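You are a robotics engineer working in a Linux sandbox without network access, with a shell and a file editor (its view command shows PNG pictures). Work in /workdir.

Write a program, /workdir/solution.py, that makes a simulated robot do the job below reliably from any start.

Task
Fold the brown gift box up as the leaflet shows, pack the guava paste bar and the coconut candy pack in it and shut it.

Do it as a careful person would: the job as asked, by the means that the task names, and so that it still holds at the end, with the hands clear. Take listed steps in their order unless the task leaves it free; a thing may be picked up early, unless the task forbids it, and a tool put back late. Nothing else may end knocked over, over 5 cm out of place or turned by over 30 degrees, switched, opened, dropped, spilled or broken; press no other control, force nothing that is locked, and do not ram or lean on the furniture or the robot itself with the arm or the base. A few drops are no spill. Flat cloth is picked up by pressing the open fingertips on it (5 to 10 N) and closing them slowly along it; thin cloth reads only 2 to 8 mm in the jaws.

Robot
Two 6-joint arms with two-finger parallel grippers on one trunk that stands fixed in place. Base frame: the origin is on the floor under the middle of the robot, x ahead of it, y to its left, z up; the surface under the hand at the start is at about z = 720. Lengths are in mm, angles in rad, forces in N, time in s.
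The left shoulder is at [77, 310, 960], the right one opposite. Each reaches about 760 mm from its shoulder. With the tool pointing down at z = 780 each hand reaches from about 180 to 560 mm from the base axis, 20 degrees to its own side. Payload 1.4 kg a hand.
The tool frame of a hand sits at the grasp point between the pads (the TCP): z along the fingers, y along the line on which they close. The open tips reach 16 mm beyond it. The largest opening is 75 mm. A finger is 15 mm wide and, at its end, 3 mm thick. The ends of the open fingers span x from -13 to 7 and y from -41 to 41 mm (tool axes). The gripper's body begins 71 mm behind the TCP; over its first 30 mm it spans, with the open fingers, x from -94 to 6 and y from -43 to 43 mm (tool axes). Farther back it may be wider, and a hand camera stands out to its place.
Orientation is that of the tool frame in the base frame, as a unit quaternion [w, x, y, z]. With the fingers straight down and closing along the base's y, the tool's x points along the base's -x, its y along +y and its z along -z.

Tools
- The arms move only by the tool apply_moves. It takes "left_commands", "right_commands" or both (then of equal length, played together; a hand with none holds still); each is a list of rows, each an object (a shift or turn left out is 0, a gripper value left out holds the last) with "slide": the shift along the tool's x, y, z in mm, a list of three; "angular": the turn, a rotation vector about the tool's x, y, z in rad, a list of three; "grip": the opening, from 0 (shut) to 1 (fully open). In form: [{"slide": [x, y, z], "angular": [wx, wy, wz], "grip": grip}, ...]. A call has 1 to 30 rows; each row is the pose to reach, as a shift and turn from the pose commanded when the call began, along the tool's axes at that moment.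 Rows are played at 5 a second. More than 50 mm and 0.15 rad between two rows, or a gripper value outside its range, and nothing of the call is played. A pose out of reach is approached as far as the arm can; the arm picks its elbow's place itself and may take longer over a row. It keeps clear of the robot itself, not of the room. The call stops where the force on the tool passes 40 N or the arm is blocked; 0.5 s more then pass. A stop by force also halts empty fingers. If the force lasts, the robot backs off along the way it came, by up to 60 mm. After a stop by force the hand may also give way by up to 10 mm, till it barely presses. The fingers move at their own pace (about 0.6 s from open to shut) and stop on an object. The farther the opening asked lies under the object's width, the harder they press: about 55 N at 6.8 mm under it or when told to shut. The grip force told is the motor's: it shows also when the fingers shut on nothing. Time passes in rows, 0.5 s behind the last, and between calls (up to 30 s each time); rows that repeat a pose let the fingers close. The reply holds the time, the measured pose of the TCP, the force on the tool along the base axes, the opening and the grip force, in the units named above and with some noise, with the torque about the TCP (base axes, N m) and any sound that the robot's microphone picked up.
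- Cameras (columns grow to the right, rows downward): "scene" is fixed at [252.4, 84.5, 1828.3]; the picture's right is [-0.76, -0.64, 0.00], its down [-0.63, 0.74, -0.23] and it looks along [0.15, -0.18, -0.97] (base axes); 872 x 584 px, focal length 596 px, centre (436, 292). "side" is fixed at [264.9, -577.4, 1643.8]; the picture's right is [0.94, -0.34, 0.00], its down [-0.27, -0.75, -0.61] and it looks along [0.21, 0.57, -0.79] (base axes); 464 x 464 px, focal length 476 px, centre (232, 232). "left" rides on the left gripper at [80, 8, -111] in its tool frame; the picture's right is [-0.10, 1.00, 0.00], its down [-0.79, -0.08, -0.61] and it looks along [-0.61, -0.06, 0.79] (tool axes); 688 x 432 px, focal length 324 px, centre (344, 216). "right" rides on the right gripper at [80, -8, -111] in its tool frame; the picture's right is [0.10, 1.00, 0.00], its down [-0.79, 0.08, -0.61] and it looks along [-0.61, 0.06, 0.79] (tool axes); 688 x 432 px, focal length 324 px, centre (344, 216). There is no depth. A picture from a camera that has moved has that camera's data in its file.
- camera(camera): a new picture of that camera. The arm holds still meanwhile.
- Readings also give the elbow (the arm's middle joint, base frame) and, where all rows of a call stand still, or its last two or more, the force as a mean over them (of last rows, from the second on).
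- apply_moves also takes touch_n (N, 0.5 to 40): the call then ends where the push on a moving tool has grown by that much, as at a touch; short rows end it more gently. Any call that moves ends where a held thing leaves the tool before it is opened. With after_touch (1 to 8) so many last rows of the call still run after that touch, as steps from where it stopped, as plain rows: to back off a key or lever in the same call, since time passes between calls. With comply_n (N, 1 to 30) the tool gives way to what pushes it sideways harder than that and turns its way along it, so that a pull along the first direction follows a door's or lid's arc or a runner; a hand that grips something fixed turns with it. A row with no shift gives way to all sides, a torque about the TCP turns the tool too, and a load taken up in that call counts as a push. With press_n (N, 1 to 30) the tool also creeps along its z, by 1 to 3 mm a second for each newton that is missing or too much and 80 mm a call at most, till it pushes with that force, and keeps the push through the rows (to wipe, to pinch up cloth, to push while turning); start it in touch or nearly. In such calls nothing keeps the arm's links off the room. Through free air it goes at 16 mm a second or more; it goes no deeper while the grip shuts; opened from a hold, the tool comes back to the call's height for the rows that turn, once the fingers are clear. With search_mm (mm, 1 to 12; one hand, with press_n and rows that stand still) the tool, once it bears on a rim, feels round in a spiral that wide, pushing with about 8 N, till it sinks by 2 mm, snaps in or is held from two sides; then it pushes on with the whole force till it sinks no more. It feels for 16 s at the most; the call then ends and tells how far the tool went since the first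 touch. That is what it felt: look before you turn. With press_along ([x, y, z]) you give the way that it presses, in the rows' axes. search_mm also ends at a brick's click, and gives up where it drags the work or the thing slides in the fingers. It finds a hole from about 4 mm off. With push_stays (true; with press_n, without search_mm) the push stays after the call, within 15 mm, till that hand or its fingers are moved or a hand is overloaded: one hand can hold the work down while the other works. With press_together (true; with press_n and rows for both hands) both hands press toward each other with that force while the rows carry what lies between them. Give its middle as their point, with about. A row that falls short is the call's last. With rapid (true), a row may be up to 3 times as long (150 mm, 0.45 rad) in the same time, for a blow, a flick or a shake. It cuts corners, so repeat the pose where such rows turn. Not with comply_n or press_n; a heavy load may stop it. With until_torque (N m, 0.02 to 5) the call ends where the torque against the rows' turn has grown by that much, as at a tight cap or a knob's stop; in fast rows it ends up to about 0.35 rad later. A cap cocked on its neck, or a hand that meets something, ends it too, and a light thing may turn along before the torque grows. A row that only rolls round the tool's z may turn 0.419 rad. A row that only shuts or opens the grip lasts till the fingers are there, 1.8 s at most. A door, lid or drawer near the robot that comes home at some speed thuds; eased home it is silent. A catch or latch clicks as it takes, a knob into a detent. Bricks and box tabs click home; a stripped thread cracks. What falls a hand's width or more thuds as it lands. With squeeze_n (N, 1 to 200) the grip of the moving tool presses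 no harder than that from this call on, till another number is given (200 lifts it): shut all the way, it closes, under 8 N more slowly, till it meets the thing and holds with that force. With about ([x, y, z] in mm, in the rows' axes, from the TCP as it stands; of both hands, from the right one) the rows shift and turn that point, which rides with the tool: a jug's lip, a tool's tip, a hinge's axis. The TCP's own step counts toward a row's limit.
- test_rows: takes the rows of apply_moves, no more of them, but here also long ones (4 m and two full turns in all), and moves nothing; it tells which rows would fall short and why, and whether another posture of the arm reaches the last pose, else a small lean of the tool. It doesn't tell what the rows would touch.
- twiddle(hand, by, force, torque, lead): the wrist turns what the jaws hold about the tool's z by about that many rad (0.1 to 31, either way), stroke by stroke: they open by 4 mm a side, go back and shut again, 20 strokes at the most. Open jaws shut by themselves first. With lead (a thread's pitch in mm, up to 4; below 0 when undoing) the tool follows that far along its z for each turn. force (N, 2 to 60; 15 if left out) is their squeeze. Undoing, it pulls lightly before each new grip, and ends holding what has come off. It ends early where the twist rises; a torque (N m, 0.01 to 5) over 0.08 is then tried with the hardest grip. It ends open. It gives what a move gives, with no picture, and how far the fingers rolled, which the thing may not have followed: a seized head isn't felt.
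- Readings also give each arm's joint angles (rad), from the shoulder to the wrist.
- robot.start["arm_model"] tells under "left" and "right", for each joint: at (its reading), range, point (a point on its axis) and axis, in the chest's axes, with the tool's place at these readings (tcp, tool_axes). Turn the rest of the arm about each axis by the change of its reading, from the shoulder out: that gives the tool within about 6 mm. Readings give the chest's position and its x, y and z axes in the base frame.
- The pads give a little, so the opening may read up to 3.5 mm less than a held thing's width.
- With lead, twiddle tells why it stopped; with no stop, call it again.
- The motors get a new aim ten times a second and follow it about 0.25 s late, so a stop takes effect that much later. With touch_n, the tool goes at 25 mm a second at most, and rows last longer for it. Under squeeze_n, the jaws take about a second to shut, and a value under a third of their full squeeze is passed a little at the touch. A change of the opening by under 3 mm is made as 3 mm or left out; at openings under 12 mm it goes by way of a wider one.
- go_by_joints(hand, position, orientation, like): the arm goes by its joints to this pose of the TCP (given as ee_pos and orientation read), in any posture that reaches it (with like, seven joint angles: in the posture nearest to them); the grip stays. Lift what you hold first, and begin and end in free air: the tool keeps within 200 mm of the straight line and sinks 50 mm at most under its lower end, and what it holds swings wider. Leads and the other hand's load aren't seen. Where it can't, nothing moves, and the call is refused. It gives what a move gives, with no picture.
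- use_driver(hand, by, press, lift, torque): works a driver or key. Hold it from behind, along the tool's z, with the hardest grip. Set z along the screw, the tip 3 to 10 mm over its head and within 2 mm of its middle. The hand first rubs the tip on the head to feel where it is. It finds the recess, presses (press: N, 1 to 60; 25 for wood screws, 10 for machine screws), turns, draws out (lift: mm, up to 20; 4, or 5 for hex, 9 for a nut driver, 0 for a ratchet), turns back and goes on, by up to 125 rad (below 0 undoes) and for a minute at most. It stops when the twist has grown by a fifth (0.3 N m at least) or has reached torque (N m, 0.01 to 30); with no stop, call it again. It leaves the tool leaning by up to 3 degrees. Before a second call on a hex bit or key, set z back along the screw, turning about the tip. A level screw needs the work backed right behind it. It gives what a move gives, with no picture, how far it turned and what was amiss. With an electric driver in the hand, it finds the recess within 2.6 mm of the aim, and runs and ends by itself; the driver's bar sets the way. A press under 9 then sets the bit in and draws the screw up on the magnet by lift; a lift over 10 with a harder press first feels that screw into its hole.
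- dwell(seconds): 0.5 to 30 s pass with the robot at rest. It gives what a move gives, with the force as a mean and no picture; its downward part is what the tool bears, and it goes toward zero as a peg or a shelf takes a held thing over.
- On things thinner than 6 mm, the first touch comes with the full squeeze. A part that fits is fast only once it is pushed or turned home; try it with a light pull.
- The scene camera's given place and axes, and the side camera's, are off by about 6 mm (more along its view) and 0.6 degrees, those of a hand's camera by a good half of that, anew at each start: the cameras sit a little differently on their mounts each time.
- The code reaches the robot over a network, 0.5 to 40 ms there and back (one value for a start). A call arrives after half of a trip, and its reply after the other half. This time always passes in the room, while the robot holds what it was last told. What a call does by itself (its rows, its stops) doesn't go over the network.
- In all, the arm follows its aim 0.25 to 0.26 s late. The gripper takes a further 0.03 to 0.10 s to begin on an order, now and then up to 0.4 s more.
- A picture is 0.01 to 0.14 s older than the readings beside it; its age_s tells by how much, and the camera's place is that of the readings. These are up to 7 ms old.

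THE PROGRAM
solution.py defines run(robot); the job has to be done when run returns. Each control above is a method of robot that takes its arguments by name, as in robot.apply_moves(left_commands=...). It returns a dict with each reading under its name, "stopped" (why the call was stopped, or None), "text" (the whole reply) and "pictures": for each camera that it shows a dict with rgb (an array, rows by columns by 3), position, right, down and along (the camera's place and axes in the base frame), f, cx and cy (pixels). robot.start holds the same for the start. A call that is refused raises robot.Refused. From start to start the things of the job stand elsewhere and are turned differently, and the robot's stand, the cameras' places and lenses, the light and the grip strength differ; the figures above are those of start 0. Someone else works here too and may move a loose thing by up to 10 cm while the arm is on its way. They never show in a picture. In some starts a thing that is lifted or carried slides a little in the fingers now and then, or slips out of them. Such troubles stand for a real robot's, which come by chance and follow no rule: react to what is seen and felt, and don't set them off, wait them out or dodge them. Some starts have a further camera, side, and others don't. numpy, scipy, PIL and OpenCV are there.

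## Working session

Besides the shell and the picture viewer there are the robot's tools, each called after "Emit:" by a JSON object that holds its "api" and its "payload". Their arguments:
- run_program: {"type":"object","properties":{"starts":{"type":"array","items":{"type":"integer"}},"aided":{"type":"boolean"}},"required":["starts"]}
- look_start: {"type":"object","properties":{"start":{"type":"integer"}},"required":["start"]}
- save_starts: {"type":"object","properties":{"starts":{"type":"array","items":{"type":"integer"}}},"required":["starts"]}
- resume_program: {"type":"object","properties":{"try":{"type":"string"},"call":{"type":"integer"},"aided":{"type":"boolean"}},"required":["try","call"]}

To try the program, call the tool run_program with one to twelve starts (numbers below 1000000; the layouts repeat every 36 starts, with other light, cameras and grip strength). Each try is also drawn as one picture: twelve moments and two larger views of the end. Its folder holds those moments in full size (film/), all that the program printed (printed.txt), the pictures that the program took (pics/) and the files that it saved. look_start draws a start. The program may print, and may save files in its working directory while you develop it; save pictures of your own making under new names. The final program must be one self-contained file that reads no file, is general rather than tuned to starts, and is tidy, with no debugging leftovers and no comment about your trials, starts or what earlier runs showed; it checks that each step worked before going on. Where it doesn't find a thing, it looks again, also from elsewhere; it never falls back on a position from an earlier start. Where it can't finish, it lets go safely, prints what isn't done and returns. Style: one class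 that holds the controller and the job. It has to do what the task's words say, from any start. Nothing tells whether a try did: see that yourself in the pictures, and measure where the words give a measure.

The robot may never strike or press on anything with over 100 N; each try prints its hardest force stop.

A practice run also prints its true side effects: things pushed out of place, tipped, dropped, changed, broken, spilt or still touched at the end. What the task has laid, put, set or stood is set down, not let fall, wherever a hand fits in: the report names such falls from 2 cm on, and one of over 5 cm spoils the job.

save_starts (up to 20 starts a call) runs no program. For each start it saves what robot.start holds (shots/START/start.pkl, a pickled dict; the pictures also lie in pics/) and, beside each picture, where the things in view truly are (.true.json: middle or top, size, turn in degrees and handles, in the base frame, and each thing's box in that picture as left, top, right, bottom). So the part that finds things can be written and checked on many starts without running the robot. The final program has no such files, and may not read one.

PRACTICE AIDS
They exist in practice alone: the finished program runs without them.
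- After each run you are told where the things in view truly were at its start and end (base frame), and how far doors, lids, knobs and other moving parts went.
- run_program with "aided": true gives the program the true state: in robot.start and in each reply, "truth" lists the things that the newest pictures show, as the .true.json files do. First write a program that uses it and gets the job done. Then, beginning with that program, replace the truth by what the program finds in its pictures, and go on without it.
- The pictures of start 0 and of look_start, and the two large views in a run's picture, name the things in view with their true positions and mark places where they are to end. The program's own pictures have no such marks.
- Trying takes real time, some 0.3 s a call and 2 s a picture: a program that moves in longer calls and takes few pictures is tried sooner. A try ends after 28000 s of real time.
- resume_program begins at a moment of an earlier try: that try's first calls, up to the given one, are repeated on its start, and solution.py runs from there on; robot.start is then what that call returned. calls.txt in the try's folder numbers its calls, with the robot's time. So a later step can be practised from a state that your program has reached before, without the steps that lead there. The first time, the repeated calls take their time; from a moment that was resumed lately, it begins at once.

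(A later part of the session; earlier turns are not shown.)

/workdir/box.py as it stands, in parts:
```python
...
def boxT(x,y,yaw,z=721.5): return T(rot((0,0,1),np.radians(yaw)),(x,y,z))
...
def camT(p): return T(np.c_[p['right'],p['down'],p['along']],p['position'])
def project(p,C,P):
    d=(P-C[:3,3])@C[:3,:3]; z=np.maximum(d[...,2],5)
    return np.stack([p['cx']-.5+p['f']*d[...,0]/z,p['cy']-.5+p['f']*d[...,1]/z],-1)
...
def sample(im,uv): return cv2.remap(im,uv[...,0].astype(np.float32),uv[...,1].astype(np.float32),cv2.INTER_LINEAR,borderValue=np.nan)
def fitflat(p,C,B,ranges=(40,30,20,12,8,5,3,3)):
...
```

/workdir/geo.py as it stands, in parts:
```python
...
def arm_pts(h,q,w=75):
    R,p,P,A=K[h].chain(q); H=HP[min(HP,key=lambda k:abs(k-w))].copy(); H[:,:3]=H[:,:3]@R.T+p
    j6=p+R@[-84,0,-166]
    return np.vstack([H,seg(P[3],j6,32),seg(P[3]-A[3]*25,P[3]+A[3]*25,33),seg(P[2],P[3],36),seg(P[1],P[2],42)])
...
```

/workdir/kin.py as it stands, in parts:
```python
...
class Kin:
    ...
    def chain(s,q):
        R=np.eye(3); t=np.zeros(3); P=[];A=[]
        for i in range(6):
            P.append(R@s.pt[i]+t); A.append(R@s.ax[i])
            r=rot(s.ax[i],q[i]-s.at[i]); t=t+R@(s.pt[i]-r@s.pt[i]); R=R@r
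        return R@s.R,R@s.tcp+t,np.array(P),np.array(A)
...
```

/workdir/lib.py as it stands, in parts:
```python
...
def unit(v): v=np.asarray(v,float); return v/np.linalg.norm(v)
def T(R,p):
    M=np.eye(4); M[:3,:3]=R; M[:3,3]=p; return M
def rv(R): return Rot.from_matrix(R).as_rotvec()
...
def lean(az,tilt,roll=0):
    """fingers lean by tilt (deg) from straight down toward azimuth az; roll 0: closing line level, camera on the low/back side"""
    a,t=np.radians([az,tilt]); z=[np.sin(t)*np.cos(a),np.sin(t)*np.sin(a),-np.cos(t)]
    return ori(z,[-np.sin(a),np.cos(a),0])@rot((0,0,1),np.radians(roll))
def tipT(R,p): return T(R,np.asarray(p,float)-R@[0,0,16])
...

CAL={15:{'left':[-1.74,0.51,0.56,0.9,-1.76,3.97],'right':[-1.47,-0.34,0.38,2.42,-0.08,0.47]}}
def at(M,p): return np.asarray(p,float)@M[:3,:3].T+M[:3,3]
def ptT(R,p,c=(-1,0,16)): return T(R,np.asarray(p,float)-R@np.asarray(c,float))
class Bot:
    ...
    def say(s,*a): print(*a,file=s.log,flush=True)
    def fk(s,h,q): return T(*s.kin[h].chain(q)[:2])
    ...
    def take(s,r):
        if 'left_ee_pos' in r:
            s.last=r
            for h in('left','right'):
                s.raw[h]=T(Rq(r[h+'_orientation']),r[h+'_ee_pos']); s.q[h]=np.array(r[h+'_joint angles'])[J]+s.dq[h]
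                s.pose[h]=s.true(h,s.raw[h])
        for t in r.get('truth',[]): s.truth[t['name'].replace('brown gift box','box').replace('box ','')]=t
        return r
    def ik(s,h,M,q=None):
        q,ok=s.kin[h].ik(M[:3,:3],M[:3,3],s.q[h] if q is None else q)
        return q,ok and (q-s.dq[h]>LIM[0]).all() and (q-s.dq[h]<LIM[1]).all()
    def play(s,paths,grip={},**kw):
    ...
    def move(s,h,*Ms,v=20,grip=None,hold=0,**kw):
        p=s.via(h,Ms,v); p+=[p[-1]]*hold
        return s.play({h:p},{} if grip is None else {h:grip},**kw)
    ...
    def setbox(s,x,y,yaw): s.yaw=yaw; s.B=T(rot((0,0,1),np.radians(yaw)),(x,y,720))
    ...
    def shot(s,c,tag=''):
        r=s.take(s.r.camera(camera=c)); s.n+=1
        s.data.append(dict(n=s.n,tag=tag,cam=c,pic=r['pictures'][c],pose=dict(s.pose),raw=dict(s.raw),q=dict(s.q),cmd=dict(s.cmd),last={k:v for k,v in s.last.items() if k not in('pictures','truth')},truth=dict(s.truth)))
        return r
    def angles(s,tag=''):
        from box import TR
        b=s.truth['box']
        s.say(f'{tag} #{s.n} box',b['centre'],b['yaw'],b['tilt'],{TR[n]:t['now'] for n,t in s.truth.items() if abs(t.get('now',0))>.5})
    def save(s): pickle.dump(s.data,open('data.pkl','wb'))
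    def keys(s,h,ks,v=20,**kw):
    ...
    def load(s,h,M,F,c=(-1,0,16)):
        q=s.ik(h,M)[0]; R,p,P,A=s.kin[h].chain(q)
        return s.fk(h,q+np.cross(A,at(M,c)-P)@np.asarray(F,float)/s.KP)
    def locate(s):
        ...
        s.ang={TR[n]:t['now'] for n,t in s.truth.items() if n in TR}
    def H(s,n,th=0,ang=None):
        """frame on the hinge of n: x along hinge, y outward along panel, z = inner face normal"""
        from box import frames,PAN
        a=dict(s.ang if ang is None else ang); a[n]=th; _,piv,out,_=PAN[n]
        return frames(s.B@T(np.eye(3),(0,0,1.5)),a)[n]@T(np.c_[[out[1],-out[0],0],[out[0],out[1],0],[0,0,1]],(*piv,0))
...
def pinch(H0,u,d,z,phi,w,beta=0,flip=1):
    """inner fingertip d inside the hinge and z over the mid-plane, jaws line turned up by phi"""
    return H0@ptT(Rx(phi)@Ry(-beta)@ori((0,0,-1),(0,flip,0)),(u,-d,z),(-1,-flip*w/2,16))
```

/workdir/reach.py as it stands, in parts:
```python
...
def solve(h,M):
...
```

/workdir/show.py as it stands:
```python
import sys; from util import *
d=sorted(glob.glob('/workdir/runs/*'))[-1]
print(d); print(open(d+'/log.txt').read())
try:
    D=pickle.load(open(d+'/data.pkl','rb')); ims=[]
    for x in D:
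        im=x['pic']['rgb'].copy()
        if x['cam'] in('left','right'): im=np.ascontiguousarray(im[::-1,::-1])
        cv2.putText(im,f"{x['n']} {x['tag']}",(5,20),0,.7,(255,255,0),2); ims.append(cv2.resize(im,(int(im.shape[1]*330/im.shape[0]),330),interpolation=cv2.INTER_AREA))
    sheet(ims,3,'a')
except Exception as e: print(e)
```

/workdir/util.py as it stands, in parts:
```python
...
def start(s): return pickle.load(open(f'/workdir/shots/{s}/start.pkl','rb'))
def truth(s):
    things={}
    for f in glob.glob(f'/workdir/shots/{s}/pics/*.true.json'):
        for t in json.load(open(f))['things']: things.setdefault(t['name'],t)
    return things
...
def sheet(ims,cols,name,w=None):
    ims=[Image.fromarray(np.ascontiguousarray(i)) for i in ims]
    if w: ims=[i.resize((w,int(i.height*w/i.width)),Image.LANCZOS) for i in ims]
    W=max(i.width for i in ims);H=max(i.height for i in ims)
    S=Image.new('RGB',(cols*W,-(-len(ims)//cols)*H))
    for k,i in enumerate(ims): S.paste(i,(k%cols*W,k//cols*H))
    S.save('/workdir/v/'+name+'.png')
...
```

View /workdir/v/b.png

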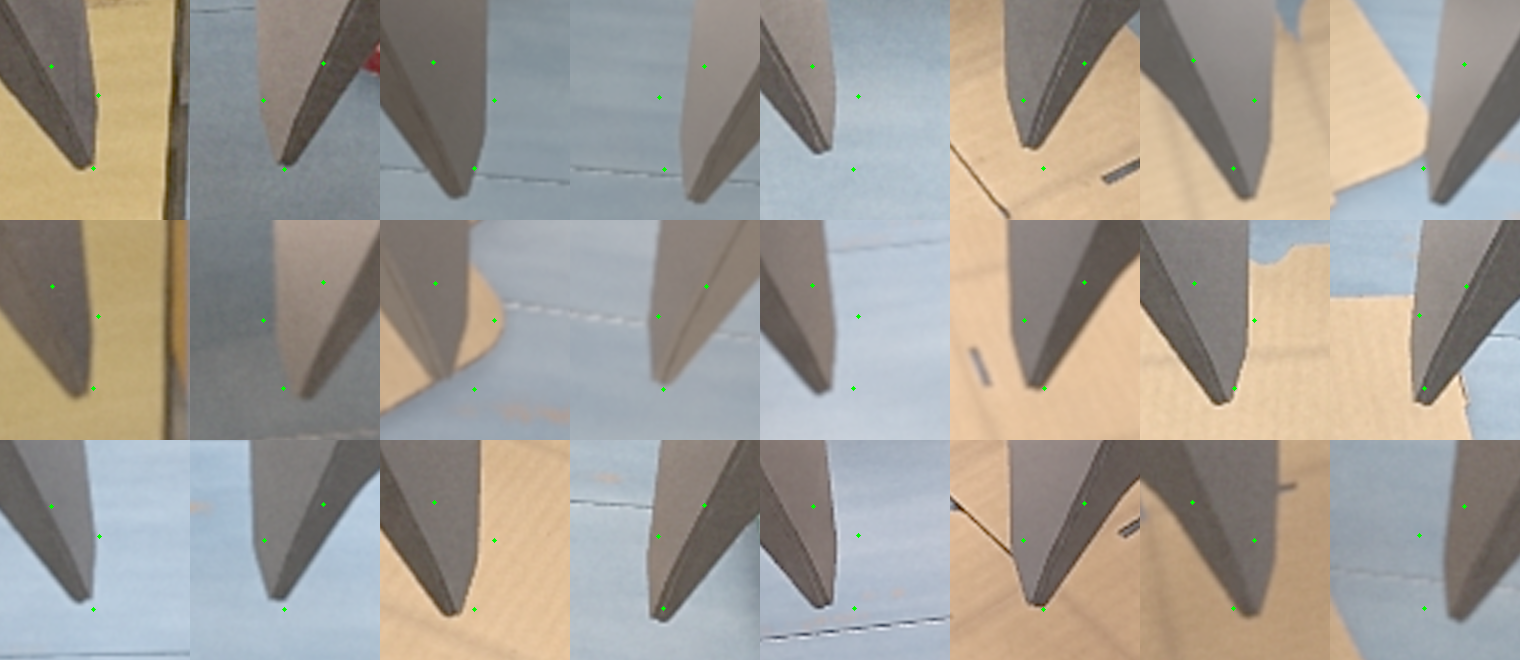

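```bash
cd /workdir; cat > tips.py <<'E'
from util import *; from lib import *; from box import *
from scipy.optimize import minimize
def nominal(h):
    s=1 if h=='left' else -1
    z=unit([-.607,-.06*s,.792]); x=unit([-.099*s,.995,0]); x=unit(x-z*(x@z)); return T(np.c_[x,np.cross(z,x),z],(80,8*s,-111))
def sil(sh,w=75):
    xf,zt,t0,b,xb,sl=sh; L=22; segs=[]
    for s in(1,-1):
        V=np.array([[xf,t0+b*L,zt-L],[xf,t0,zt],[xf,0,zt],[xb,0,zt],[xb-sl*12,0,zt-12]])*[1,s,1]+[0,s*w/2,0]
        for a,c,n in zip(V,V[1:],(14,3,8,8)):
            t=np.linspace(.12,.88,n)[:,None] if n>3 else np.array([[.3],[.5],[.7]]*2); segs.append(np.c_[a+t*(c-a),np.tile(unit(c-a)*s,(len(t),1))])
    S=np.vstack(segs); return S[:,:3],S[:,3:]
def score(p,G,C,sh,d):
    P,Tn=sil(sh); P=P[None]+np.atleast_2d(d)[:,None]
    uv=project(p,C,P); t=project(p,C,P+Tn)-uv; t/=np.linalg.norm(t,axis=-1,keepdims=True)
    g=sample(G[0],uv)*t[...,1,None]-sample(G[1],uv)*t[...,0,None]
    return np.sqrt(np.linalg.norm(g,axis=-1)+1e-3).mean(-1)
def grads(p,sg=1.):
    im=cv2.GaussianBlur(np.log(p['rgb'].astype(np.float32)+20),(0,0),sg); return np.gradient(im,axis=1),np.gradient(im,axis=0)
def fit(p,C,sh):
    r=np.arange(-9,9.1,.75); D=np.stack(np.meshgrid(r,r,np.arange(-9,9.1,1.5)),-1).reshape(-1,3)@C[:3,:3].T
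    d=D[score(p,grads(p,1.3),C,sh,D).argmax()]; G=grads(p,.8)
    o=minimize(lambda d:-score(p,G,C,sh,d)[0],d,method='Nelder-Mead',options=dict(initial_simplex=d+np.r_[[[0,0,0]],np.eye(3)*.6],xatol=.02)); return o.x,-o.fun,G
if __name__=='__main__':
    np.set_printoptions(precision=2)
    pics=[]
    for s in range(36):
        S=start(s)
        for h in('left','right'): pics.append((S['pictures'][h],nominal(h),np.linalg.inv(T(Rq(S[h+'_orientation']),S[h+'_ee_pos']))@camT(S['pictures'][h])))
    for k in(0,1):
        M=np.array([x[2] for x in pics[k::2]]); print(M.mean(0).round(4).tolist(),M[:,:3,3].std(0))
    sh=np.array([5,16,2.,.14,-8,.9])
    for it in range(3):
        F=[fit(p,C,sh) for p,C,_ in pics]; d=np.array([f[0] for f in F]); q=np.array([f[1] for f in F])
        print(sh,'mean',d.mean(0),np.median(d,0),'sd',d.std(0),q.mean(),q.min())
        m=d.mean(0); sh[[0,4]]+=m[0]; sh[1]+=m[2]; d[:,[0,2]]-=m[[0,2]]
        o=minimize(lambda x:-sum(score(p,f[2],C,x,dd)[0] for (p,C,_),f,dd in zip(pics,F,d)),sh,method='Powell',options=dict(xtol=.01,ftol=1e-4)); sh=o.x
    ims=[]
    for (p,C,_),dd in list(zip(pics,d))[:12]:
        k=3; im=cv2.resize(p['rgb'],None,fx=k,fy=k,interpolation=cv2.INTER_CUBIC); uv=project(p,C,sil(sh)[0]+dd)
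        for u in uv: cv2.circle(im,tuple(np.round((u+.5)*k-.5).astype(int)),0,(0,255,0),-1)
        for i in(16,52):
            u=((uv[i]+.5)*k).astype(int); ims.append(im[u[1]-30:u[1]+130,u[0]-95:u[0]+95][::-1,::-1])
    sheet(ims,8,'b'); print(sh, d[30:32])
E
time python3 tips.py
```

```text
[[-0.0974, -0.787, -0.6092, 80.3435], [0.9953, -0.0771, -0.0594, 7.8278], [-0.0002, -0.612, 0.7908, -110.5275], [0.0, 0.0, 0.0, 1.0]] [0.42 0.41 0.14]
[[0.0977, -0.787, -0.6092, 80.4005], [0.9952, 0.0773, 0.0597, -7.8408], [0.0001, -0.6121, 0.7908, -109.9745], [0.0, 0.0, 0.0, 1.0]] [0.79 0.63 0.45]
[ 5.   16.    2.    0.14 -8.    0.9 ] mean [ 2.07  0.17 -2.2 ] [ 1.67  0.38 -2.24] sd [2.78 2.3  3.49] 0.5781528488607912 0.4277668313287865
[ 5.89 14.94  2.55  0.17 -5.26  0.91] mean [-0.02  0.18  0.08] [-0.35  0.42 -0.05] sd [2.84 2.33 3.56] 0.6245373344756328 0.4639887167283195
[ 5.87 15.02  2.58  0.17 -5.27  0.92] mean [-0.02  0.18  0.  ] [-0.37  0.42 -0.16] sd [2.84 2.33 3.58] 0.6249037447081907 0.4636934245861547
[ 5.85 15.02  2.58  0.17 -5.29  0.92] [[ 1.8   3.84  2.56]
 [-2.68 -1.31  4.67]]
real	0m29.690s
user	0m27.957s
sys	0m2.517s
```

View /workdir/v/b.png

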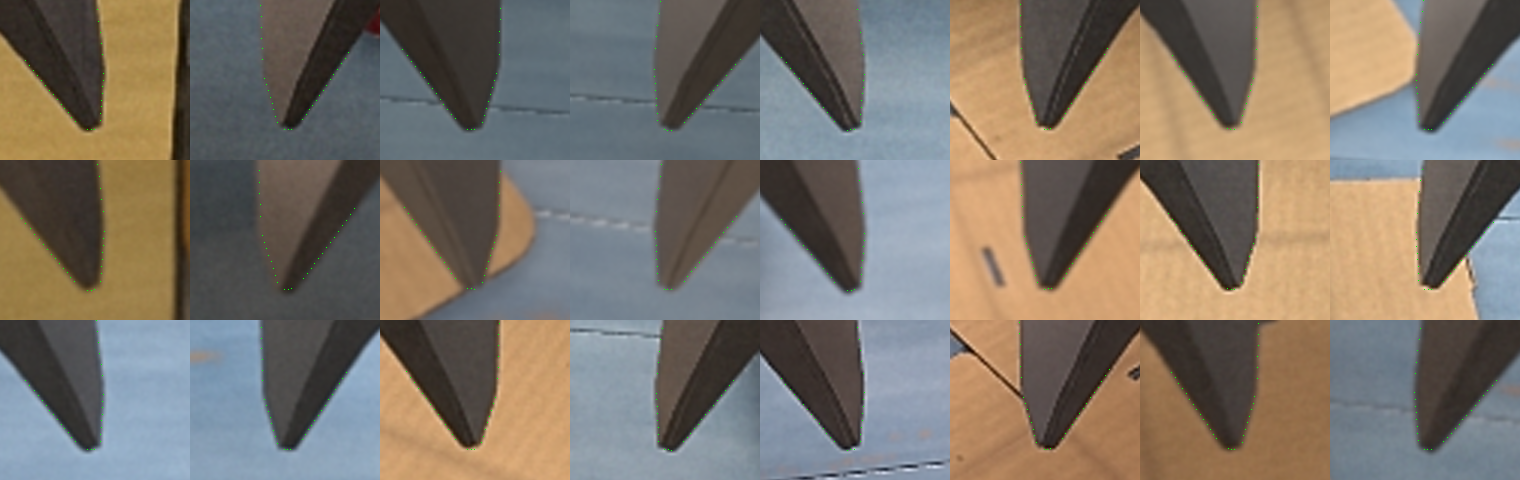

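```bash
cd /workdir; cat cal.py | head -40; cat cal2.py
```

```text
from util import *; from box import *; from lib import *
D=data(4); B=boxT(361,-76,-96.3); ims=[]; out=[]
for d in D[:33]:
    p=d['pic']; C0=camT(p); C,n,res,sd=fitflat(p,C0,B)
    E=C@np.linalg.inv(C0)
    if d['cam']!='scene':
        M=d['pose'][d['cam']]; print(d['n'],d['cam'],n,'%.2f'%res,'sd %.1f'%sd.max(),'tip err',tip(E@M)-tip(M),'cam err',C[:3,3]-C0[:3,3],'rot',np.degrees(rv(E[:3,:3])),'rot(tool)',np.degrees(M[:3,:3].T@rv(E[:3,:3])))
    ims.append(draw(p,C,B,{},im=draw(p,C0,B,{},(255,0,0)))); out.append((d,C,n,res,sd))
sheet(ims[1:4]+ims[17:20],3,'a',600); pickle.dump(out,open('v/cal.pkl','wb'))
from util import *; from box import *; from lib import *
from scipy.optimize import least_squares
np.set_printoptions(precision=2)
out=pickle.load(open('v/cal.pkl','rb')); S=start(15)
MASS=[0,1.47,.98,.47,.4,.7]
def grav(k,q):
    R,p,P,A=k.chain(q)
    com=[P[0],(P[1]+P[2])/2,(P[2]+P[3])/2,(P[3]+P[4])/2,(P[4]+P[5])/2,p-R@[44,0,95]]
    return np.array([sum(MASS[j]*9.81e-3*A[i]@np.cross(com[j]-P[i],[0,0,-1]) for j in range(i,6)) for i in range(6)])
for h in('left','right'):
    k=Kin(S['arm_model'][h]); rows=[(d,C) for d,C,n,res,sd in out if d['cam']==h]
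    Q=[k.ik(d['pose'][h][:3,:3],d['pose'][h][:3,3],d['q'][h])[0] for d,C in rows]
    G=[grav(k,q) for q in Q]
    print('ik vs read',np.abs(np.array(Q)-[d['q'][h] for d,C in rows]).max(0)*57)
    def res(x,mode):
        r=[]
        for (d,C),q,g in zip(rows,Q,G):
            dq=x[:6].copy()
            if 'g' in mode: dq+=x[18:24]*g
            if 'b' in mode: dq+=x[24:30]*np.tanh(g/.05)
            if 's' in mode: dq+=x[30:36]*(q-np.mean(Q,0))
            R,p,_,_=k.chain(q+np.radians(dq)); X=np.linalg.inv(d['pose'][h])@camT(d['pic'])
            Cm=T(ex(np.radians(x[12:15])),x[15:18])@T(R,p)@X@T(ex(np.radians(x[6:9])),x[9:12])
            E=Cm@np.linalg.inv(C); M=d['pose'][h]
            r+=[*(tip(E@M)-tip(M)),*(np.degrees(rv(E[:3,:3]))*3)]
        return np.r_[r,x[:6]/3,x[6:9]/.4,x[9:12]/3,x[12:15]/[.1,.1,.4],x[15:18]/1,x[18:]/2]
    for mode in('','g','b','gb','s','gbs'):
        f=least_squares(res,np.zeros(36),args=(mode,)); r=f.fun[:len(rows)*6].reshape(-1,6)
        print(h,mode,'rms',np.sqrt((r**2).mean(0))/[1,1,1,3,3,3],'off',f.x[:6],'mount',f.x[6:12]); 
        if mode: print('       g',f.x[18:24],'b',f.x[24:30],'s',f.x[30:36])
```

```bash
cd /workdir; cat > cal3.py <<'E'
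from util import *; from box import *; from lib import *
import tips
from scipy.optimize import least_squares
np.set_printoptions(precision=2)
out=pickle.load(open('v/cal.pkl','rb')); S=start(15); SH=[5.85,15.02,2.58,.17,-5.29,.92]
MASS=[0,1.47,.98,.47,.4,.7]
def grav(k,q):
    R,p,P,A=k.chain(q)
    com=[P[0],(P[1]+P[2])/2,(P[2]+P[3])/2,(P[3]+P[4])/2,(P[4]+P[5])/2,p-R@[44,0,95]]
    return np.array([sum(MASS[j]*9.81e-3*A[i]@np.cross(com[j]-P[i],[0,0,-1]) for j in range(i,6)) for i in range(6)])
for h in('left','right'):
    k=Kin(S['arm_model'][h]); rows=[(d,C) for d,C,n,res,sd in out if d['cam']==h]
    dd=np.array([tips.fit(d['pic'],tips.nominal(h),SH)[0] for d,C in rows[::2]]); print(h,'tips',np.median(dd,0),dd.std(0)); dd=np.median(dd,0)
    print('given mount',np.array([(np.linalg.inv(d['pose'][h])@camT(d['pic']))[:3,3] for d,C in rows]).T)
    Q=[k.ik(d['pose'][h][:3,:3],d['pose'][h][:3,3],d['q'][h])[0] for d,C in rows]
    G=[grav(k,q) for q in Q]
    def res(x,mode):
        r=[]
        for (d,C),q,g in zip(rows,Q,G):
            dq=x[:6].copy()
            if 'g' in mode: dq+=x[18:24]*g
            if 'G' in mode: dq+=g*np.r_[[x[18]]*3,[x[19]]*3]
            if 'b' in mode: dq+=x[24:30]*np.tanh(g/.05)
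            R,p,_,_=k.chain(q+np.radians(dq)); Rm=ex(np.radians(x[6:9])); c=np.array([5,0,15.])
            X=T(Rm,c-Rm@c+x[9:12])@T(np.eye(3),-dd)@tips.nominal(h)
            Cm=T(ex(np.radians(x[12:15])),x[15:18])@T(R,p)@X
            E=Cm@np.linalg.inv(C); M=d['pose'][h]
            r+=[*(tip(E@M)-tip(M)),*(np.degrees(rv(E[:3,:3]))*3)]
        return np.r_[r,x[:6]/3,x[6:9]/.4,x[9:12]/(3 if 'f' in mode else .3),x[12:15]/([.1,.1,.3] if 'w' not in mode else 1),x[15:18]/([.5,.5,.3] if 'w' not in mode else 5),x[18:]/2]
    for mode in('','f','G','g','b','gb','gw'):
        f=least_squares(res,np.zeros(30),args=(mode,)); r=f.fun[:len(rows)*6].reshape(-1,6)
        print(h,mode,'rms',np.sqrt((r**2).mean(0))/[1,1,1,3,3,3],'off',f.x[:6],'mount',f.x[6:12]); 
        if mode not in('','f'): print('       g',f.x[18:24],'b',f.x[24:30],'w',f.x[12:18])
E
python3 cal3.py
```

```text
left tips [1.94 3.83 2.63] [0.18 0.03 0.31]
given mount [[  80.68   80.77   80.52   80.83   81.04   80.83   80.95   80.66   81.24   81.14   80.74   81.47   80.8    80.81   80.13   81.1 ]
 [   8.22    7.52    8.36    7.7     7.22    7.66    8.29    7.16    7.93    7.31    7.42    7.78    7.43    7.27    7.12    7.4 ]
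 [-111.12 -110.66 -111.18 -111.04 -110.8  -110.63 -110.97 -110.59 -111.13 -110.45 -110.46 -110.85 -110.6  -111.1  -110.47 -110.67]]
left  rms [1.26 1.53 1.24 0.22 0.26 0.28] off [-1.62  0.4   0.64  0.91 -1.72  3.95] mount [ 0.07 -0.03  0.08 -0.25 -0.1  -0.16]
left f rms [1.27 1.46 1.21 0.23 0.26 0.29] off [-1.62  0.57  0.56  0.87 -1.71  3.8 ] mount [ 0.08 -0.06 -0.06 -0.69 -0.48 -1.06]
left G rms [1.22 1.31 1.15 0.25 0.28 0.29] off [-1.67 -0.44  0.66  0.67 -1.64  4.05] mount [ 0.16 -0.08  0.13 -0.24 -0.13  0.08]
       g [0.05 0.38 0.   0.   0.   0.  ] b [0. 0. 0. 0. 0. 0.] w [-0.05  0.05 -0.54  0.36  0.3  -0.07]
left g rms [1.15 1.18 1.1  0.27 0.26 0.29] off [-1.63  0.03 -0.87  0.58 -1.63  4.08] mount [ 0.16 -0.06  0.16 -0.32 -0.15 -0.01]
       g [-0.    0.01  0.36  0.38  0.26  0.01] b [0. 0. 0. 0. 0. 0.] w [-0.06  0.06 -0.5   0.34  0.31  0.01]
left b rms [1.26 1.53 1.24 0.21 0.26 0.28] off [-1.64  0.27  0.45  0.59 -1.73  3.94] mount [ 0.07 -0.06  0.08 -0.29 -0.1  -0.12]
       g [-0. -0. -0. -0. -0. -0.] b [0.   0.12 0.2  0.33 0.06 0.08] w [-0.08  0.03 -0.46  0.34  0.4   0.04]
left gb rms [1.12 1.15 1.09 0.27 0.26 0.29] off [-1.63  0.03 -0.61  0.39 -1.65  4.07] mount [ 0.15 -0.07  0.15 -0.33 -0.15 -0.  ]
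       g [-0.    0.01  0.36  0.37 -0.7   0.01] b [-0.    0.01 -0.27  0.2   0.18  0.11] w [-0.05  0.06 -0.5   0.34  0.31  0.01]
left gw rms [1.12 1.14 0.78 0.25 0.23 0.18] off [-1.99  0.11 -0.68  0.82 -2.15  4.33] mount [ 0.1  -0.08  0.05 -0.33 -0.08  0.02]
       g [0.   0.03 0.25 0.47 0.22 0.  ] b [0. 0. 0. 0. 0. 0.] w [ 0.19 -0.5  -1.08  7.81  7.12 -2.71]
right tips [-2.66 -1.26  4.49] [0.07 0.06 0.18]
given mount [[  79.97   80.04   80.86   79.55   79.87   79.53   79.94   80.47   80.26   80.44   79.69   79.93   80.77   79.71   80.64   79.54]
 [  -7.47   -8.45   -8.49   -8.77   -8.01   -7.72   -8.58   -8.54   -7.8    -8.64   -7.89   -8.61   -7.74   -8.18   -8.04   -8.7 ]
 [-109.71 -109.49 -109.73 -109.75 -109.56 -109.74 -110.11 -109.43 -109.39 -109.9  -109.96 -109.5  -109.37 -109.77 -109.9  -109.66]]
right  rms [1.03 1.7  0.77 0.23 0.17 0.19] off [-1.28 -0.1   0.24  2.28 -0.08  1.41] mount [-0.36 -0.13 -0.8  -0.17  0.54  0.26]
right f rms [0.99 1.55 0.8  0.25 0.17 0.19] off [-1.39 -0.22  0.24  2.34 -0.1   0.48] mount [-0.42 -0.11 -0.02 -0.46  1.97  1.21]
right G rms [0.99 1.68 0.8  0.23 0.16 0.19] off [-1.3  -0.29  0.23  2.23 -0.08  1.41] mount [-0.35 -0.14 -0.79 -0.17  0.54  0.31]
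       g [0.01 0.11 0.   0.   0.   0.  ] b [0. 0. 0. 0. 0. 0.] w [ 0.05  0.28  1.01  0.58 -0.16 -0.2 ]
right g rms [0.8  1.75 0.77 0.23 0.16 0.2 ] off [-1.25  0.11 -0.65  2.13 -0.04  1.4 ] mount [-0.38 -0.14 -0.77 -0.18  0.52  0.21]
       g [ 0.   -0.02  0.18  0.19 -0.18  0.  ] b [0. 0. 0. 0. 0. 0.] w [ 0.05  0.27  0.95  0.55 -0.18 -0.13]
right b rms [1.03 1.7  0.76 0.23 0.17 0.19] off [-1.28 -0.07  0.16  1.57 -0.08  1.41] mount [-0.35 -0.13 -0.8  -0.17  0.54  0.27]
       g [-0.  0.  0. -0.  0. -0.] b [-0.   -0.03  0.07  0.71  0.01  0.  ] w [ 0.05  0.27  0.98  0.57 -0.18 -0.17]
right gb rms [0.8  1.75 0.76 0.24 0.16 0.2 ] off [-1.24  0.09 -0.47  1.49 -0.04  1.37] mount [-0.37 -0.17 -0.74 -0.22  0.5   0.21]
       g [ 0.   -0.02  0.18  0.18 -0.61  0.  ] b [ 0.    0.04 -0.21  0.67  0.09  0.  ] w [ 0.05  0.27  0.95  0.55 -0.18 -0.13]
right gw rms [0.67 1.51 0.47 0.21 0.15 0.14] off [-1.3  -1.81  0.51  2.52 -0.49  1.54] mount [-0.32 -0.13 -0.61 -0.21  0.42  0.08]
       g [-0.    0.09  0.07  0.41  0.24  0.  ] b [0. 0. 0. 0. 0. 0.] w [-0.32 -0.01  1.2   7.87 -6.32 -6.23]
```

```bash
cd /workdir; python3 - <<'E'
s=open('lib.py').read()
s=s.replace("CAL={15:{'left':[-1.74,0.51,0.56,0.9,-1.76,3.97],'right':[-1.47,-0.34,0.38,2.42,-0.08,0.47]}}",
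"""CAL={15:{'left':[-1.62,0.4,0.64,0.91,-1.72,3.95],'right':[-1.28,-0.1,0.24,2.28,-0.08,1.41]}}
TIPD={'left':(1.94,3.83,2.63),'right':(-2.66,-1.26,4.49)}
def mount(h):
    s=1 if h=='left' else -1
    z=unit([-.607,-.06*s,.792]); x=unit([-.099*s,.995,0]); x=unit(x-z*(x@z)); return T(np.c_[x,np.cross(z,x),z],np.array((80,8*s,-111))-TIPD[h])""")
s=s.replace("(-1,0,16)","(0,0,15)").replace("(-1,-flip*w/2,16)","(0,-flip*w/2,15)")
s=s.replace("    def H(s,n","""    def look(s,h):
        from box import fitflat
        p=s.shot(h)['pictures'][h]; Cm=s.pose[h]@mount(h); B=s.B@T(np.eye(3),(0,0,1.5)); C,n,r,_=fitflat(p,Cm,B,(20,12,8,5,3,3))
        Bn=Cm@np.linalg.inv(C)@s.B; t=at(s.pose[h],(0,0,15)); s.say('look',h,n,'%.2f'%r,'true-model tip',at(np.linalg.inv(Bn),t)-at(np.linalg.inv(s.B),t),np.degrees(rv(Bn[:3,:3].T@s.B[:3,:3]))); s.B=Bn
    def H(s,n""")
open('lib.py','w').write(s)
E
cat > solution.py <<'E'
import sys; sys.path.insert(0,'/workdir')
from lib import *
def run(robot):
    b=Bot(robot); b.setbox(361,-76,-96.3); P=b.P
    b.move('left',P((-200,0,120),0,30),v=40)
    b.shot('scene'); b.locate()
    def st(t,h='right'):
        Hi=np.linalg.inv(b.H('front',0)); w=b.last[h+'_width']; M=Hi@b.pose[h]
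        b.say(t,at(M,(0,-w/2,15)),at(M,(0,w/2,15)),'F',Hi[:3,:3]@b.last[h+'_ft_force'],'w',w,'g',b.last[h+'_grasp_force'],'ang',b.truth['front wall']['now'])
    def Q(z,phi,w=75,F=0,share=0,d=7): return b.load('right',pinch(b.H('front',0),-30,d,z,phi,w,25,1),(0,0,-F),(0,-w/2+share*w,15)),w
    b.move('right',Q(60,-3)[0],Q(20,-3)[0],grip=1,v=30,hold=2); st('a'); b.look('right'); st('a')
    b.keys('right',[Q(10,-2.5),(*Q(3,-2.5),3)],v=5); st('a'); b.keys('right',[(*Q(3,-2.5,F=14,share=.35),5)]); st('b')
    b.keys('right',[(*Q(3,-2.5,69,14,.3),2),(*Q(3,-2.5,64,15,.25,d=4),3)]); st('c')
    for p,w in((0,64),(5,61),(10,61),(20,58),(30,58),(40,55),(50,55),(58,52)):
        b.keys('right',[(*Q(3,p,w,17,0,d=max(w-60,-3)),3)]); st(f'p{p}')
    b.shot('left')
    b.keys('right',[(b.cmd['right'],75,3)]); st('open')
    b.move('right',Q(2,58)[0],Q(40,50)[0],Q(70,20)[0],v=15); b.angles('free')
    b.take(robot.dwell(seconds=10)); b.angles('later')
    b.shot('left'); b.locate()
    b.save()
E
```

```text
(no output)
```

Emit:
{"api": "run_program", "payload": {"starts": [15], "aided": true}}

```text
start 15: the program ran to its end; ended at 39 s after 20 calls; force stops 0; side effects: none; picture: runs/015_start15/film.png
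truly, at the start (base frame, mm): brown gift box middle [361.0, -76.0, 721.0], turned -96.0 degrees; guava paste bar middle [310.0, 324.0, 730.0], turned -55.0 degrees; brown gift box inside top [365.0, -77.0, 723.0], turned -96.0 degrees; coconut candy pack middle [317.0, -425.0, 729.0], turned -29.0 degrees; brown gift box left wall top middle [378.0, 78.0, 721.0], turned to -0.0 degrees (shut 90.0, open 0.0); brown gift box left front ear middle [292.0, 40.0, 721.0], turned to -0.0 degrees (shut 90.0, open 0.0); brown gift box left inner wall middle [382.0, 111.0, 721.0], turned to -0.0 degrees (shut 90.0, open 0.0); brown gift box left outer wall middle [374.0, 43.0, 721.0], turned to -0.0 degrees (shut 90.0, open 0.0); brown gift box right outer wall middle [347.0, -195.0, 721.0], turned to -0.0 degrees (shut 90.0, open 0.0); brown gift box right wall top middle [343.0, -230.0, 721.0], turned to -0.0 degrees (shut 90.0, open 0.0); brown gift box right inner wall middle [340.0, -264.0, 721.0], turned to -0.0 degrees (shut 90.0, open 0.0); brown gift box left back ear middle [454.0, 22.0, 721.0], turned to 0.0 degrees (shut 90.0, open 0.0); brown gift box right front ear middle [268.0, -174.0, 721.0], turned to -0.0 degrees (shut 90.0, open 0.0); brown gift box right back ear middle [430.0, -192.0, 721.0], turned to 0.0 degrees (shut 90.0, open 0.0); brown gift box front wall middle [279.0, -67.0, 721.0], turned to 0.0 degrees (shut 90.0, open 0.0); brown gift box back wall middle [443.0, -85.0, 721.0], turned to -0.0 degrees (shut 90.0, open 0.0)
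truly, at the end (base frame, mm): brown gift box middle [362.0, -76.0, 722.0], turned -96.0 degrees; guava paste bar middle [310.0, 324.0, 730.0], turned -55.0 degrees; brown gift box inside top [366.0, -76.0, 723.0], turned -96.0 degrees; coconut candy pack middle [317.0, -425.0, 729.0], turned -29.0 degrees; brown gift box front wall middle [280.0, -67.0, 722.0], turned to 0.0 degrees (shut 90.0, open 0.0); brown gift box right front ear middle [269.0, -174.0, 722.0], turned to 0.0 degrees (shut 90.0, open 0.0); brown gift box left inner wall middle [382.0, 112.0, 722.0], turned to -0.0 degrees (shut 90.0, open 0.0); brown gift box left wall top middle [378.0, 78.0, 722.0], turned to -0.0 degrees (shut 90.0, open 0.0); brown gift box right outer wall middle [349.0, -195.0, 722.0], turned to 0.0 degrees (shut 90.0, open 0.0); brown gift box left outer wall middle [375.0, 43.0, 722.0], turned to 0.0 degrees (shut 90.0, open 0.0); brown gift box left front ear middle [292.0, 40.0, 722.0], turned to 0.0 degrees (shut 90.0, open 0.0); brown gift box right wall top middle [345.0, -230.0, 722.0], turned to 0.0 degrees (shut 90.0, open 0.0); brown gift box left back ear middle [454.0, 22.0, 722.0], turned to 0.0 degrees (shut 90.0, open 0.0); brown gift box back wall middle [445.0, -85.0, 722.0], turned to -0.0 degrees (shut 90.0, open 0.0); brown gift box right inner wall middle [342.0, -264.0, 722.0], turned to 0.0 degrees (shut 90.0, open 0.0); brown gift box right back ear middle [431.0, -192.0, 722.0], turned to 0.0 degrees (shut 90.0, open 0.0)
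truly, parts that move: brown gift box left wall top turns from 90 (shut) to 0 (open) degrees: -0 at the start, -0 to -0 on the way, -0 at the end; brown gift box left front ear turns from 90 (shut) to 0 (open) degrees: -0 at the start, -0 to -0 on the way, 0 at the end; brown gift box left inner wall turns from 90 (shut) to 0 (open) degrees: -0 at the start, -0 to -0 on the way, -0 at the end; brown gift box left outer wall turns from 90 (shut) to 0 (open) degrees: -0 at the start, -0 to -0 on the way, 0 at the end; brown gift box right outer wall turns from 90 (shut) to 0 (open) degrees: -0 at the start, -0 to -0 on the way, 0 at the end; brown gift box right wall top turns from 90 (shut) to 0 (open) degrees: -0 at the start, -0 to -0 on the way, 0 at the end; brown gift box right inner wall turns from 90 (shut) to 0 (open) degrees: -0 at the start, -0 to -0 on the way, 0 at the end; brown gift box left back ear turns from 90 (shut) to 0 (open) degrees: 0 at the start, 0 to 0 on the way, 0 at the end
```

```bash
cd /workdir; python3 show.py
```

```text
/workdir/runs/015_start15
a [-30.5  -8.8  22.2] [-30.2  66.1  18.1] F [-0.3  0.6  1.6] w 75.0 g 0.1 ang 0.0
look right 128 0.16 true-model tip [-0.8  7.6 -1.4] [-0.4 -0.1  1.8]
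a [-28.5 -16.3  20.6] [-30.6  58.6  17. ] F [-0.3  0.6  1.6] w 75.0 g 0.1 ang 0.0
a [-28.9  -8.2   6.7] [-29.   66.8   3.1] F [-2.6  1.8  5. ] w 75.0 g 0.1 ang 0.0
b [-30.8  -4.8   3.9] [-29.7  69.9   1.8] F [-0.4 -1.2 16.2] w 74.8 g 0.1 ang 0.0
c [-32.3   1.6   2.6] [-31.7  66.7   1.6] F [ 0.3  3.1 17. ] w 65.2 g 6.1 ang 0.0
p0 [-32.2   2.    2.5] [-31.6  67.2   3.8] F [ 0.5  1.6 16.7] w 65.2 g 6.3 ang 1.8
p5 [-32.5   3.5   3. ] [-32.   66.    9.4] F [ 0.7  2.3 15.7] w 62.8 g 9.3 ang 6.8
p10 [-32.6   2.2   3. ] [-32.1  63.6  14.7] F [-0.4  1.4 17.2] w 62.5 g 8.6 ang 12.1
p20 [-32.7   3.7   3.3] [-32.3  57.3  22.9] F [-0.4  1.9 17.7] w 57.0 g 0.0 ang 0.0
p30 [-33.4   2.    3. ] [-32.9  51.4  31.2] F [-0.6  2.3 16.5] w 57.0 g 0.1 ang 0.0
p40 [-32.9   1.7   2.5] [-32.4  44.4  37.2] F [-0.2  0.6 16.6] w 55.0 g 0.1 ang 0.0
p50 [-31.5   0.2   2. ] [-31.3  36.4  43.5] F [-0.2  0.4 17.4] w 55.0 g 0.1 ang 0.0
p58 [-31.7   0.1   1.8] [-31.8  28.1  44.1] F [-0.8  3.4 16.9] w 50.8 g 0.0 ang 0.0
open [-31.6  -0.4   1.3] [-30.8  37.5  64.2] F [ 0.4 -0.5 18.8] w 73.5 g 0.2 ang 0.0
free #18 box [362.0, -76.0, 722.0] -96.0 0 {}
later #18 box [362.0, -76.0, 722.0] -96.0 0 {}
```

```bash
cd /workdir; python3 - <<'E'
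s=open('lib.py').read()
s=s.replace("    def H(s,n","""    def travel(s,h,q1,grip=None):
        q0=s.ik(h,s.cmd[h])[0]; n=1
        while True:
            p=[s.fk(h,q0+(q1-q0)*i/n) for i in range(n+1)]
            if all(np.linalg.norm(a[:3,3]-b[:3,3])<42 and np.linalg.norm(rv(a[:3,:3].T@b[:3,:3]))<.135 for a,b in zip(p,p[1:])): break
            n+=1
        return s.play({h:p[1:]+p[-1:]*2},{} if grip is None else {h:grip})
    def H(s,n""")
open('lib.py','w').write(s)
E
cat > t.py <<'E'
from geo import *
rng=np.random.default_rng(1); B=boxT(361,-76,-96.3); out={}
pc=dict(f=324,cx=344,cy=216)
def okq(h,q):
    a=arm_pts(h,q); P=K[h].chain(q)[2]
    return (a[:,2]-a[:,3]).min()>748 and P[3][0]>205 and (a[:,0]+a[:,3]).max()<620 and (a[:-25,0]-a[:-25,3]).min()>170 and ((a[:,1]+a[:,3])[:-25].max()<230 if h=='right' else (a[:,1]-a[:,3])[:-25].min()>-280)
for h in('left','right'):
    Q=[]
    while len(Q)<90:
        M=tipT(lean(rng.uniform(-180,180),rng.uniform(0,60),rng.uniform(-180,180)),(rng.uniform(240,540),rng.uniform(-300,170),720+rng.uniform(30,130)))
        C=M@mount(h); P=at(B,OP); uv=project(pc,C,P); v=(uv[:,0]>10)&(uv[:,0]<678)&(uv[:,1]>10)&(uv[:,1]<330)&((P-C[:3,3])@C[:3,2]>60)
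        if v.sum()<150: continue
        m,q=solve(h,M)
        if m>.12 and okq(h,q): Q.append(q)
    cur=np.array(S['%s_joint angles'%h] if 0 else start(15)[h+'_joint angles'])[J]; seq=[]; first=True
    while len(seq)<50 and Q:
        Q.sort(key=lambda q:np.abs(q-cur).max())
        for i,q in enumerate(Q):
            if first or all(okq(h,cur+(q-cur)*t) for t in np.linspace(0,1,12)): break
        else: break
        first=False; cur=Q.pop(i); seq.append(cur)
    out[h]=seq; print(h,len(seq),np.min(seq,0).round(2).tolist(),np.max(seq,0).round(2).tolist())
pickle.dump(out,open('v/calq.pkl','wb'))
E
time python3 t.py
cat > solution.py <<'E'
import sys; sys.path.insert(0,'/workdir')
from lib import *
def run(robot):
    b=Bot(robot); b.setbox(361,-76,-96.3); P=b.P
    Qs=pickle.load(open('/workdir/v/calq.pkl','rb'))
    for h in('left','right'):
        home=b.q[h].copy()
        for q in Qs[h]:
            b.travel(h,q); b.shot(h,'cal')
        M=b.cmd[h].copy(); M[2,3]+=60; b.move(h,M); b.travel(h,home)
    b.save()
    b.move('left',P((-200,0,120),0,30),v=40)
    b.shot('scene'); b.locate()
    def st(t,h='right'):
        Hi=np.linalg.inv(b.H('front',0)); w=b.last[h+'_width']; M=Hi@b.pose[h]
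        b.say(t,at(M,(0,-w/2,15)),at(M,(0,w/2,15)),'F',Hi[:3,:3]@b.last[h+'_ft_force'],'w',w,'g',b.last[h+'_grasp_force'],'ang',b.truth['front wall']['now'])
    def Q(z,phi,w=75,F=0,share=0,d=8,g=None): return b.load('right',pinch(b.H('front',0),-30,d,z,phi,w,3+max(phi,0)*.4,1),(0,0,-F),(0,-w/2+share*w,15)),g or w
    b.move('right',Q(60,-3)[0],Q(20,-3)[0],grip=1,v=30,hold=2); st('a'); b.look('right'); st('a')
    b.keys('right',[Q(10,-2.5),(*Q(2,-2.5),4)],v=5); st('a'); b.keys('right',[(*Q(2,-2.5,F=14,share=.3),5)]); st('b')
    b.keys('right',[(*Q(2,-2.5,69,14,.25),3)]); st('c')
    b.keys('right',[(*Q(2,-2.5,68,17,.15,g=45),8)],squeeze_n=6); st('d')
    for p in(0,5,10,15,20,25,30,40,50):
        w=b.last['right_width']; b.keys('right',[(*Q(2,p,w,18,0,d=w-61,g=45),3)]); st(f'p{p}')
    b.shot('left')
    b.keys('right',[(b.cmd['right'],75,3)],squeeze_n=200); st('open')
    b.move('right',Q(2,50)[0],Q(40,45)[0],Q(70,20)[0],v=15); b.angles('free')
    b.take(robot.dwell(seconds=10)); b.angles('later')
    b.shot('left'); b.locate()
    b.save()
E
sed -i 's/for x in D:/for x in [x for x in D if x["tag"]!="cal"]:/' show.py
```

```text
left 50 [0.18, 0.05, 1.02, -0.43, 0.72, -1.78] [1.11, 0.98, 2.45, 1.1, 1.9, 1.08]
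right 50 [-0.29, -0.02, 0.88, -0.78, 0.81, -1.84] [1.04, 1.07, 2.62, 1.36, 2.35, 0.41]
real	0m12.749s
user	0m12.912s
sys	0m0.040s
```

Emit:
{"api": "run_program", "payload": {"starts": [15], "aided": true}}

```text
start 15: the program ran to its end; ended at 222 s after 226 calls; force stops 0; side effects: none; picture: runs/016_start15/film.png
truly, at the start (base frame, mm): brown gift box middle [361.0, -76.0, 721.0], turned -96.0 degrees; guava paste bar middle [310.0, 324.0, 730.0], turned -55.0 degrees; brown gift box inside top [365.0, -77.0, 723.0], turned -96.0 degrees; coconut candy pack middle [317.0, -425.0, 729.0], turned -29.0 degrees; brown gift box left wall top middle [378.0, 78.0, 721.0], turned to -0.0 degrees (shut 90.0, open 0.0); brown gift box left front ear middle [292.0, 40.0, 721.0], turned to -0.0 degrees (shut 90.0, open 0.0); brown gift box left inner wall middle [382.0, 111.0, 721.0], turned to -0.0 degrees (shut 90.0, open 0.0); brown gift box left outer wall middle [374.0, 43.0, 721.0], turned to -0.0 degrees (shut 90.0, open 0.0); brown gift box right outer wall middle [347.0, -195.0, 721.0], turned to -0.0 degrees (shut 90.0, open 0.0); brown gift box right wall top middle [343.0, -230.0, 721.0], turned to -0.0 degrees (shut 90.0, open 0.0); brown gift box right inner wall middle [340.0, -264.0, 721.0], turned to -0.0 degrees (shut 90.0, open 0.0); brown gift box left back ear middle [454.0, 22.0, 721.0], turned to 0.0 degrees (shut 90.0, open 0.0); brown gift box right front ear middle [268.0, -174.0, 721.0], turned to -0.0 degrees (shut 90.0, open 0.0); brown gift box right back ear middle [430.0, -192.0, 721.0], turned to 0.0 degrees (shut 90.0, open 0.0); brown gift box front wall middle [279.0, -67.0, 721.0], turned to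 0.0 degrees (shut 90.0, open 0.0); brown gift box back wall middle [443.0, -85.0, 721.0], turned to -0.0 degrees (shut 90.0, open 0.0)
truly, at the end (base frame, mm): brown gift box middle [365.0, -74.0, 722.0], turned -96.0 degrees; guava paste bar middle [310.0, 324.0, 730.0], turned -55.0 degrees; brown gift box inside top [369.0, -74.0, 723.0], turned -96.0 degrees; coconut candy pack middle [317.0, -425.0, 729.0], turned -29.0 degrees; brown gift box front wall middle [283.0, -65.0, 726.0], turned to 8.5 degrees (shut 90.0, open 0.0); brown gift box right front ear middle [272.0, -172.0, 726.0], turned to 0.0 degrees (shut 90.0, open 0.0); brown gift box right outer wall middle [351.0, -193.0, 722.0], turned to 0.0 degrees (shut 90.0, open 0.0); brown gift box left front ear middle [296.0, 42.0, 726.0], turned to 0.0 degrees (shut 90.0, open 0.0); brown gift box right wall top middle [347.0, -228.0, 722.0], turned to -0.0 degrees (shut 90.0, open 0.0); brown gift box back wall middle [447.0, -83.0, 722.0], turned to -0.1 degrees (shut 90.0, open 0.0); brown gift box left outer wall middle [378.0, 45.0, 722.0], turned to 0.0 degrees (shut 90.0, open 0.0); brown gift box right inner wall middle [344.0, -262.0, 722.0], turned to -0.0 degrees (shut 90.0, open 0.0); brown gift box right back ear middle [434.0, -190.0, 722.0], turned to 0.0 degrees (shut 90.0, open 0.0); brown gift box left wall top middle [382.0, 80.0, 722.0], turned to 0.2 degrees (shut 90.0, open 0.0); brown gift box left back ear middle [458.0, 24.0, 722.0], turned to 0.0 degrees (shut 90.0, open 0.0); brown gift box left inner wall middle [386.0, 114.0, 722.0], turned to -0.0 degrees (shut 90.0, open 0.0)
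truly, parts that move: brown gift box left wall top turns from 90 (shut) to 0 (open) degrees: -0 at the start, -0 to 0.2 on the way, 0.2 at the end; brown gift box left front ear turns from 90 (shut) to 0 (open) degrees: -0 at the start, -0 to -0 on the way, 0 at the end; brown gift box left inner wall turns from 90 (shut) to 0 (open) degrees: -0 at the start, -0 to -0 on the way, -0 at the end; brown gift box left outer wall turns from 90 (shut) to 0 (open) degrees: -0 at the start, -0 to -0 on the way, 0 at the end; brown gift box right outer wall turns from 90 (shut) to 0 (open) degrees: -0 at the start, -0 to -0 on the way, 0 at the end; brown gift box right wall top turns from 90 (shut) to 0 (open) degrees: -0 at the start, -0 to -0 on the way, -0 at the end; brown gift box right inner wall turns from 90 (shut) to 0 (open) degrees: -0 at the start, -0 to -0 on the way, -0 at the end; brown gift box left back ear turns from 90 (shut) to 0 (open) degrees: 0 at the start, 0 to 0 on the way, 0 at the end
```

```bash
cd /workdir; python3 show.py | cut -c1-200
```

```text
/workdir/runs/016_start15
   !! ['left hand out of reach, approached as far as the arm can: row 2 (row 2: the arm would meet the other arm; short by 5.0 mm and 0.017 rad)']
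   !! ['left hand out of reach, approached as far as the arm can: row 1 (row 1: the arm would meet the other arm; short by 21.0 mm and 0.052 rad)']
   !! ['left hand out of reach, approached as far as the arm can: row 3 (row 3: joint 4 at its end (1 is at the shoulder); short by 10.0 mm and 0.0 rad)']
   !! ['left hand out of reach, approached as far as the arm can: row 1 (row 1: joint 4 at its end (1 is at the shoulder); short by 14.0 mm and 0.087 rad)']
a [-29.6  -8.9  22. ] [-29.3  66.   18.2] F [-0.1 -0.3  0.2] w 75.0 g 0.0 ang 0.0
look right 84 0.23 true-model tip [-1.3  6.2 -4.2] [-0.4  0.9  1.6]
a [-27.2 -15.1  17.6] [-29.   59.8  14.3] F [-0.1 -0.3  0.2] w 75.0 g 0.0 ang 0.0
a [-29.2  -8.8   3.8] [-29.4  66.2   0.7] F [-3.9  2.6  1.8] w 75.0 g 0.1 ang 0.0
b [-29.8  -4.3  -0.9] [-30.2  70.7  -2.7] F [ 0.8 -1.7 12. ] w 75.0 g 0.0 ang 0.0
c [-30.7  -3.1  -1. ] [-30.8  65.7  -2.9] F [-1.   1.8 11.1] w 68.8 g 0.0 ang 0.0
d [-30.2  -1.5  -1.3] [-30.3  65.7  -2.6] F [ 1.8 -0.7 14.6] w 67.2 g 7.4 ang 0.6
p0 [-30.5  -1.2  -1.7] [-30.8  65.8  -0.6] F [-0.6  0.8 15.2] w 67.0 g 7.2 ang 2.6
p5 [-31.   -1.6  -1.5] [-31.4  65.1   4.9] F [-0.6  1.8 14.5] w 67.0 g 6.6 ang 7.5
p10 [-31.2  -2.   -1.1] [-31.6  63.7  10.8] F [-0.1  1.7 14.8] w 66.8 g 5.1 ang 12.8
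p15 [-31.3  -2.7  -0.8] [-31.8  61.6  16.1] F [-1.1  3.3 18.4] w 66.5 g 4.1 ang 17.6
p20 [-32.   -0.7  -0.3] [-32.4  59.   21.3] F [ 0.4  1.6 14.8] w 63.5 g 7.2 ang 22.6
p25 [-32.6  -1.3  -0.4] [-33.   56.3  25.6] F [-1.9  2.8 15.2] w 63.2 g 5.5 ang 27.3
p30 [-33.    0.7  -0.7] [-33.2  45.6  24. ] F [-2.5  1.9 15.9] w 51.2 g 0.1 ang 8.5
p40 [-32.6   2.1  -1. ] [-33.   37.4  25.3] F [-1.7  1.4 17.1] w 44.0 g 0.0 ang 8.5
p50 [-32.7   0.9  -1.8] [-33.2  31.6  29.5] F [-2.5  2.  20.6] w 43.8 g 0.0 ang 8.5
open [-33.    0.6  -2.2] [-32.2  48.8  53.2] F [-0.9 -2.8 21.1] w 73.5 g 0.0 ang 8.5
free #224 box [365.0, -74.0, 722.0] -96.0 0 {'front': 8.5}
later #224 box [365.0, -74.0, 722.0] -96.0 0 {'front': 8.5}
```

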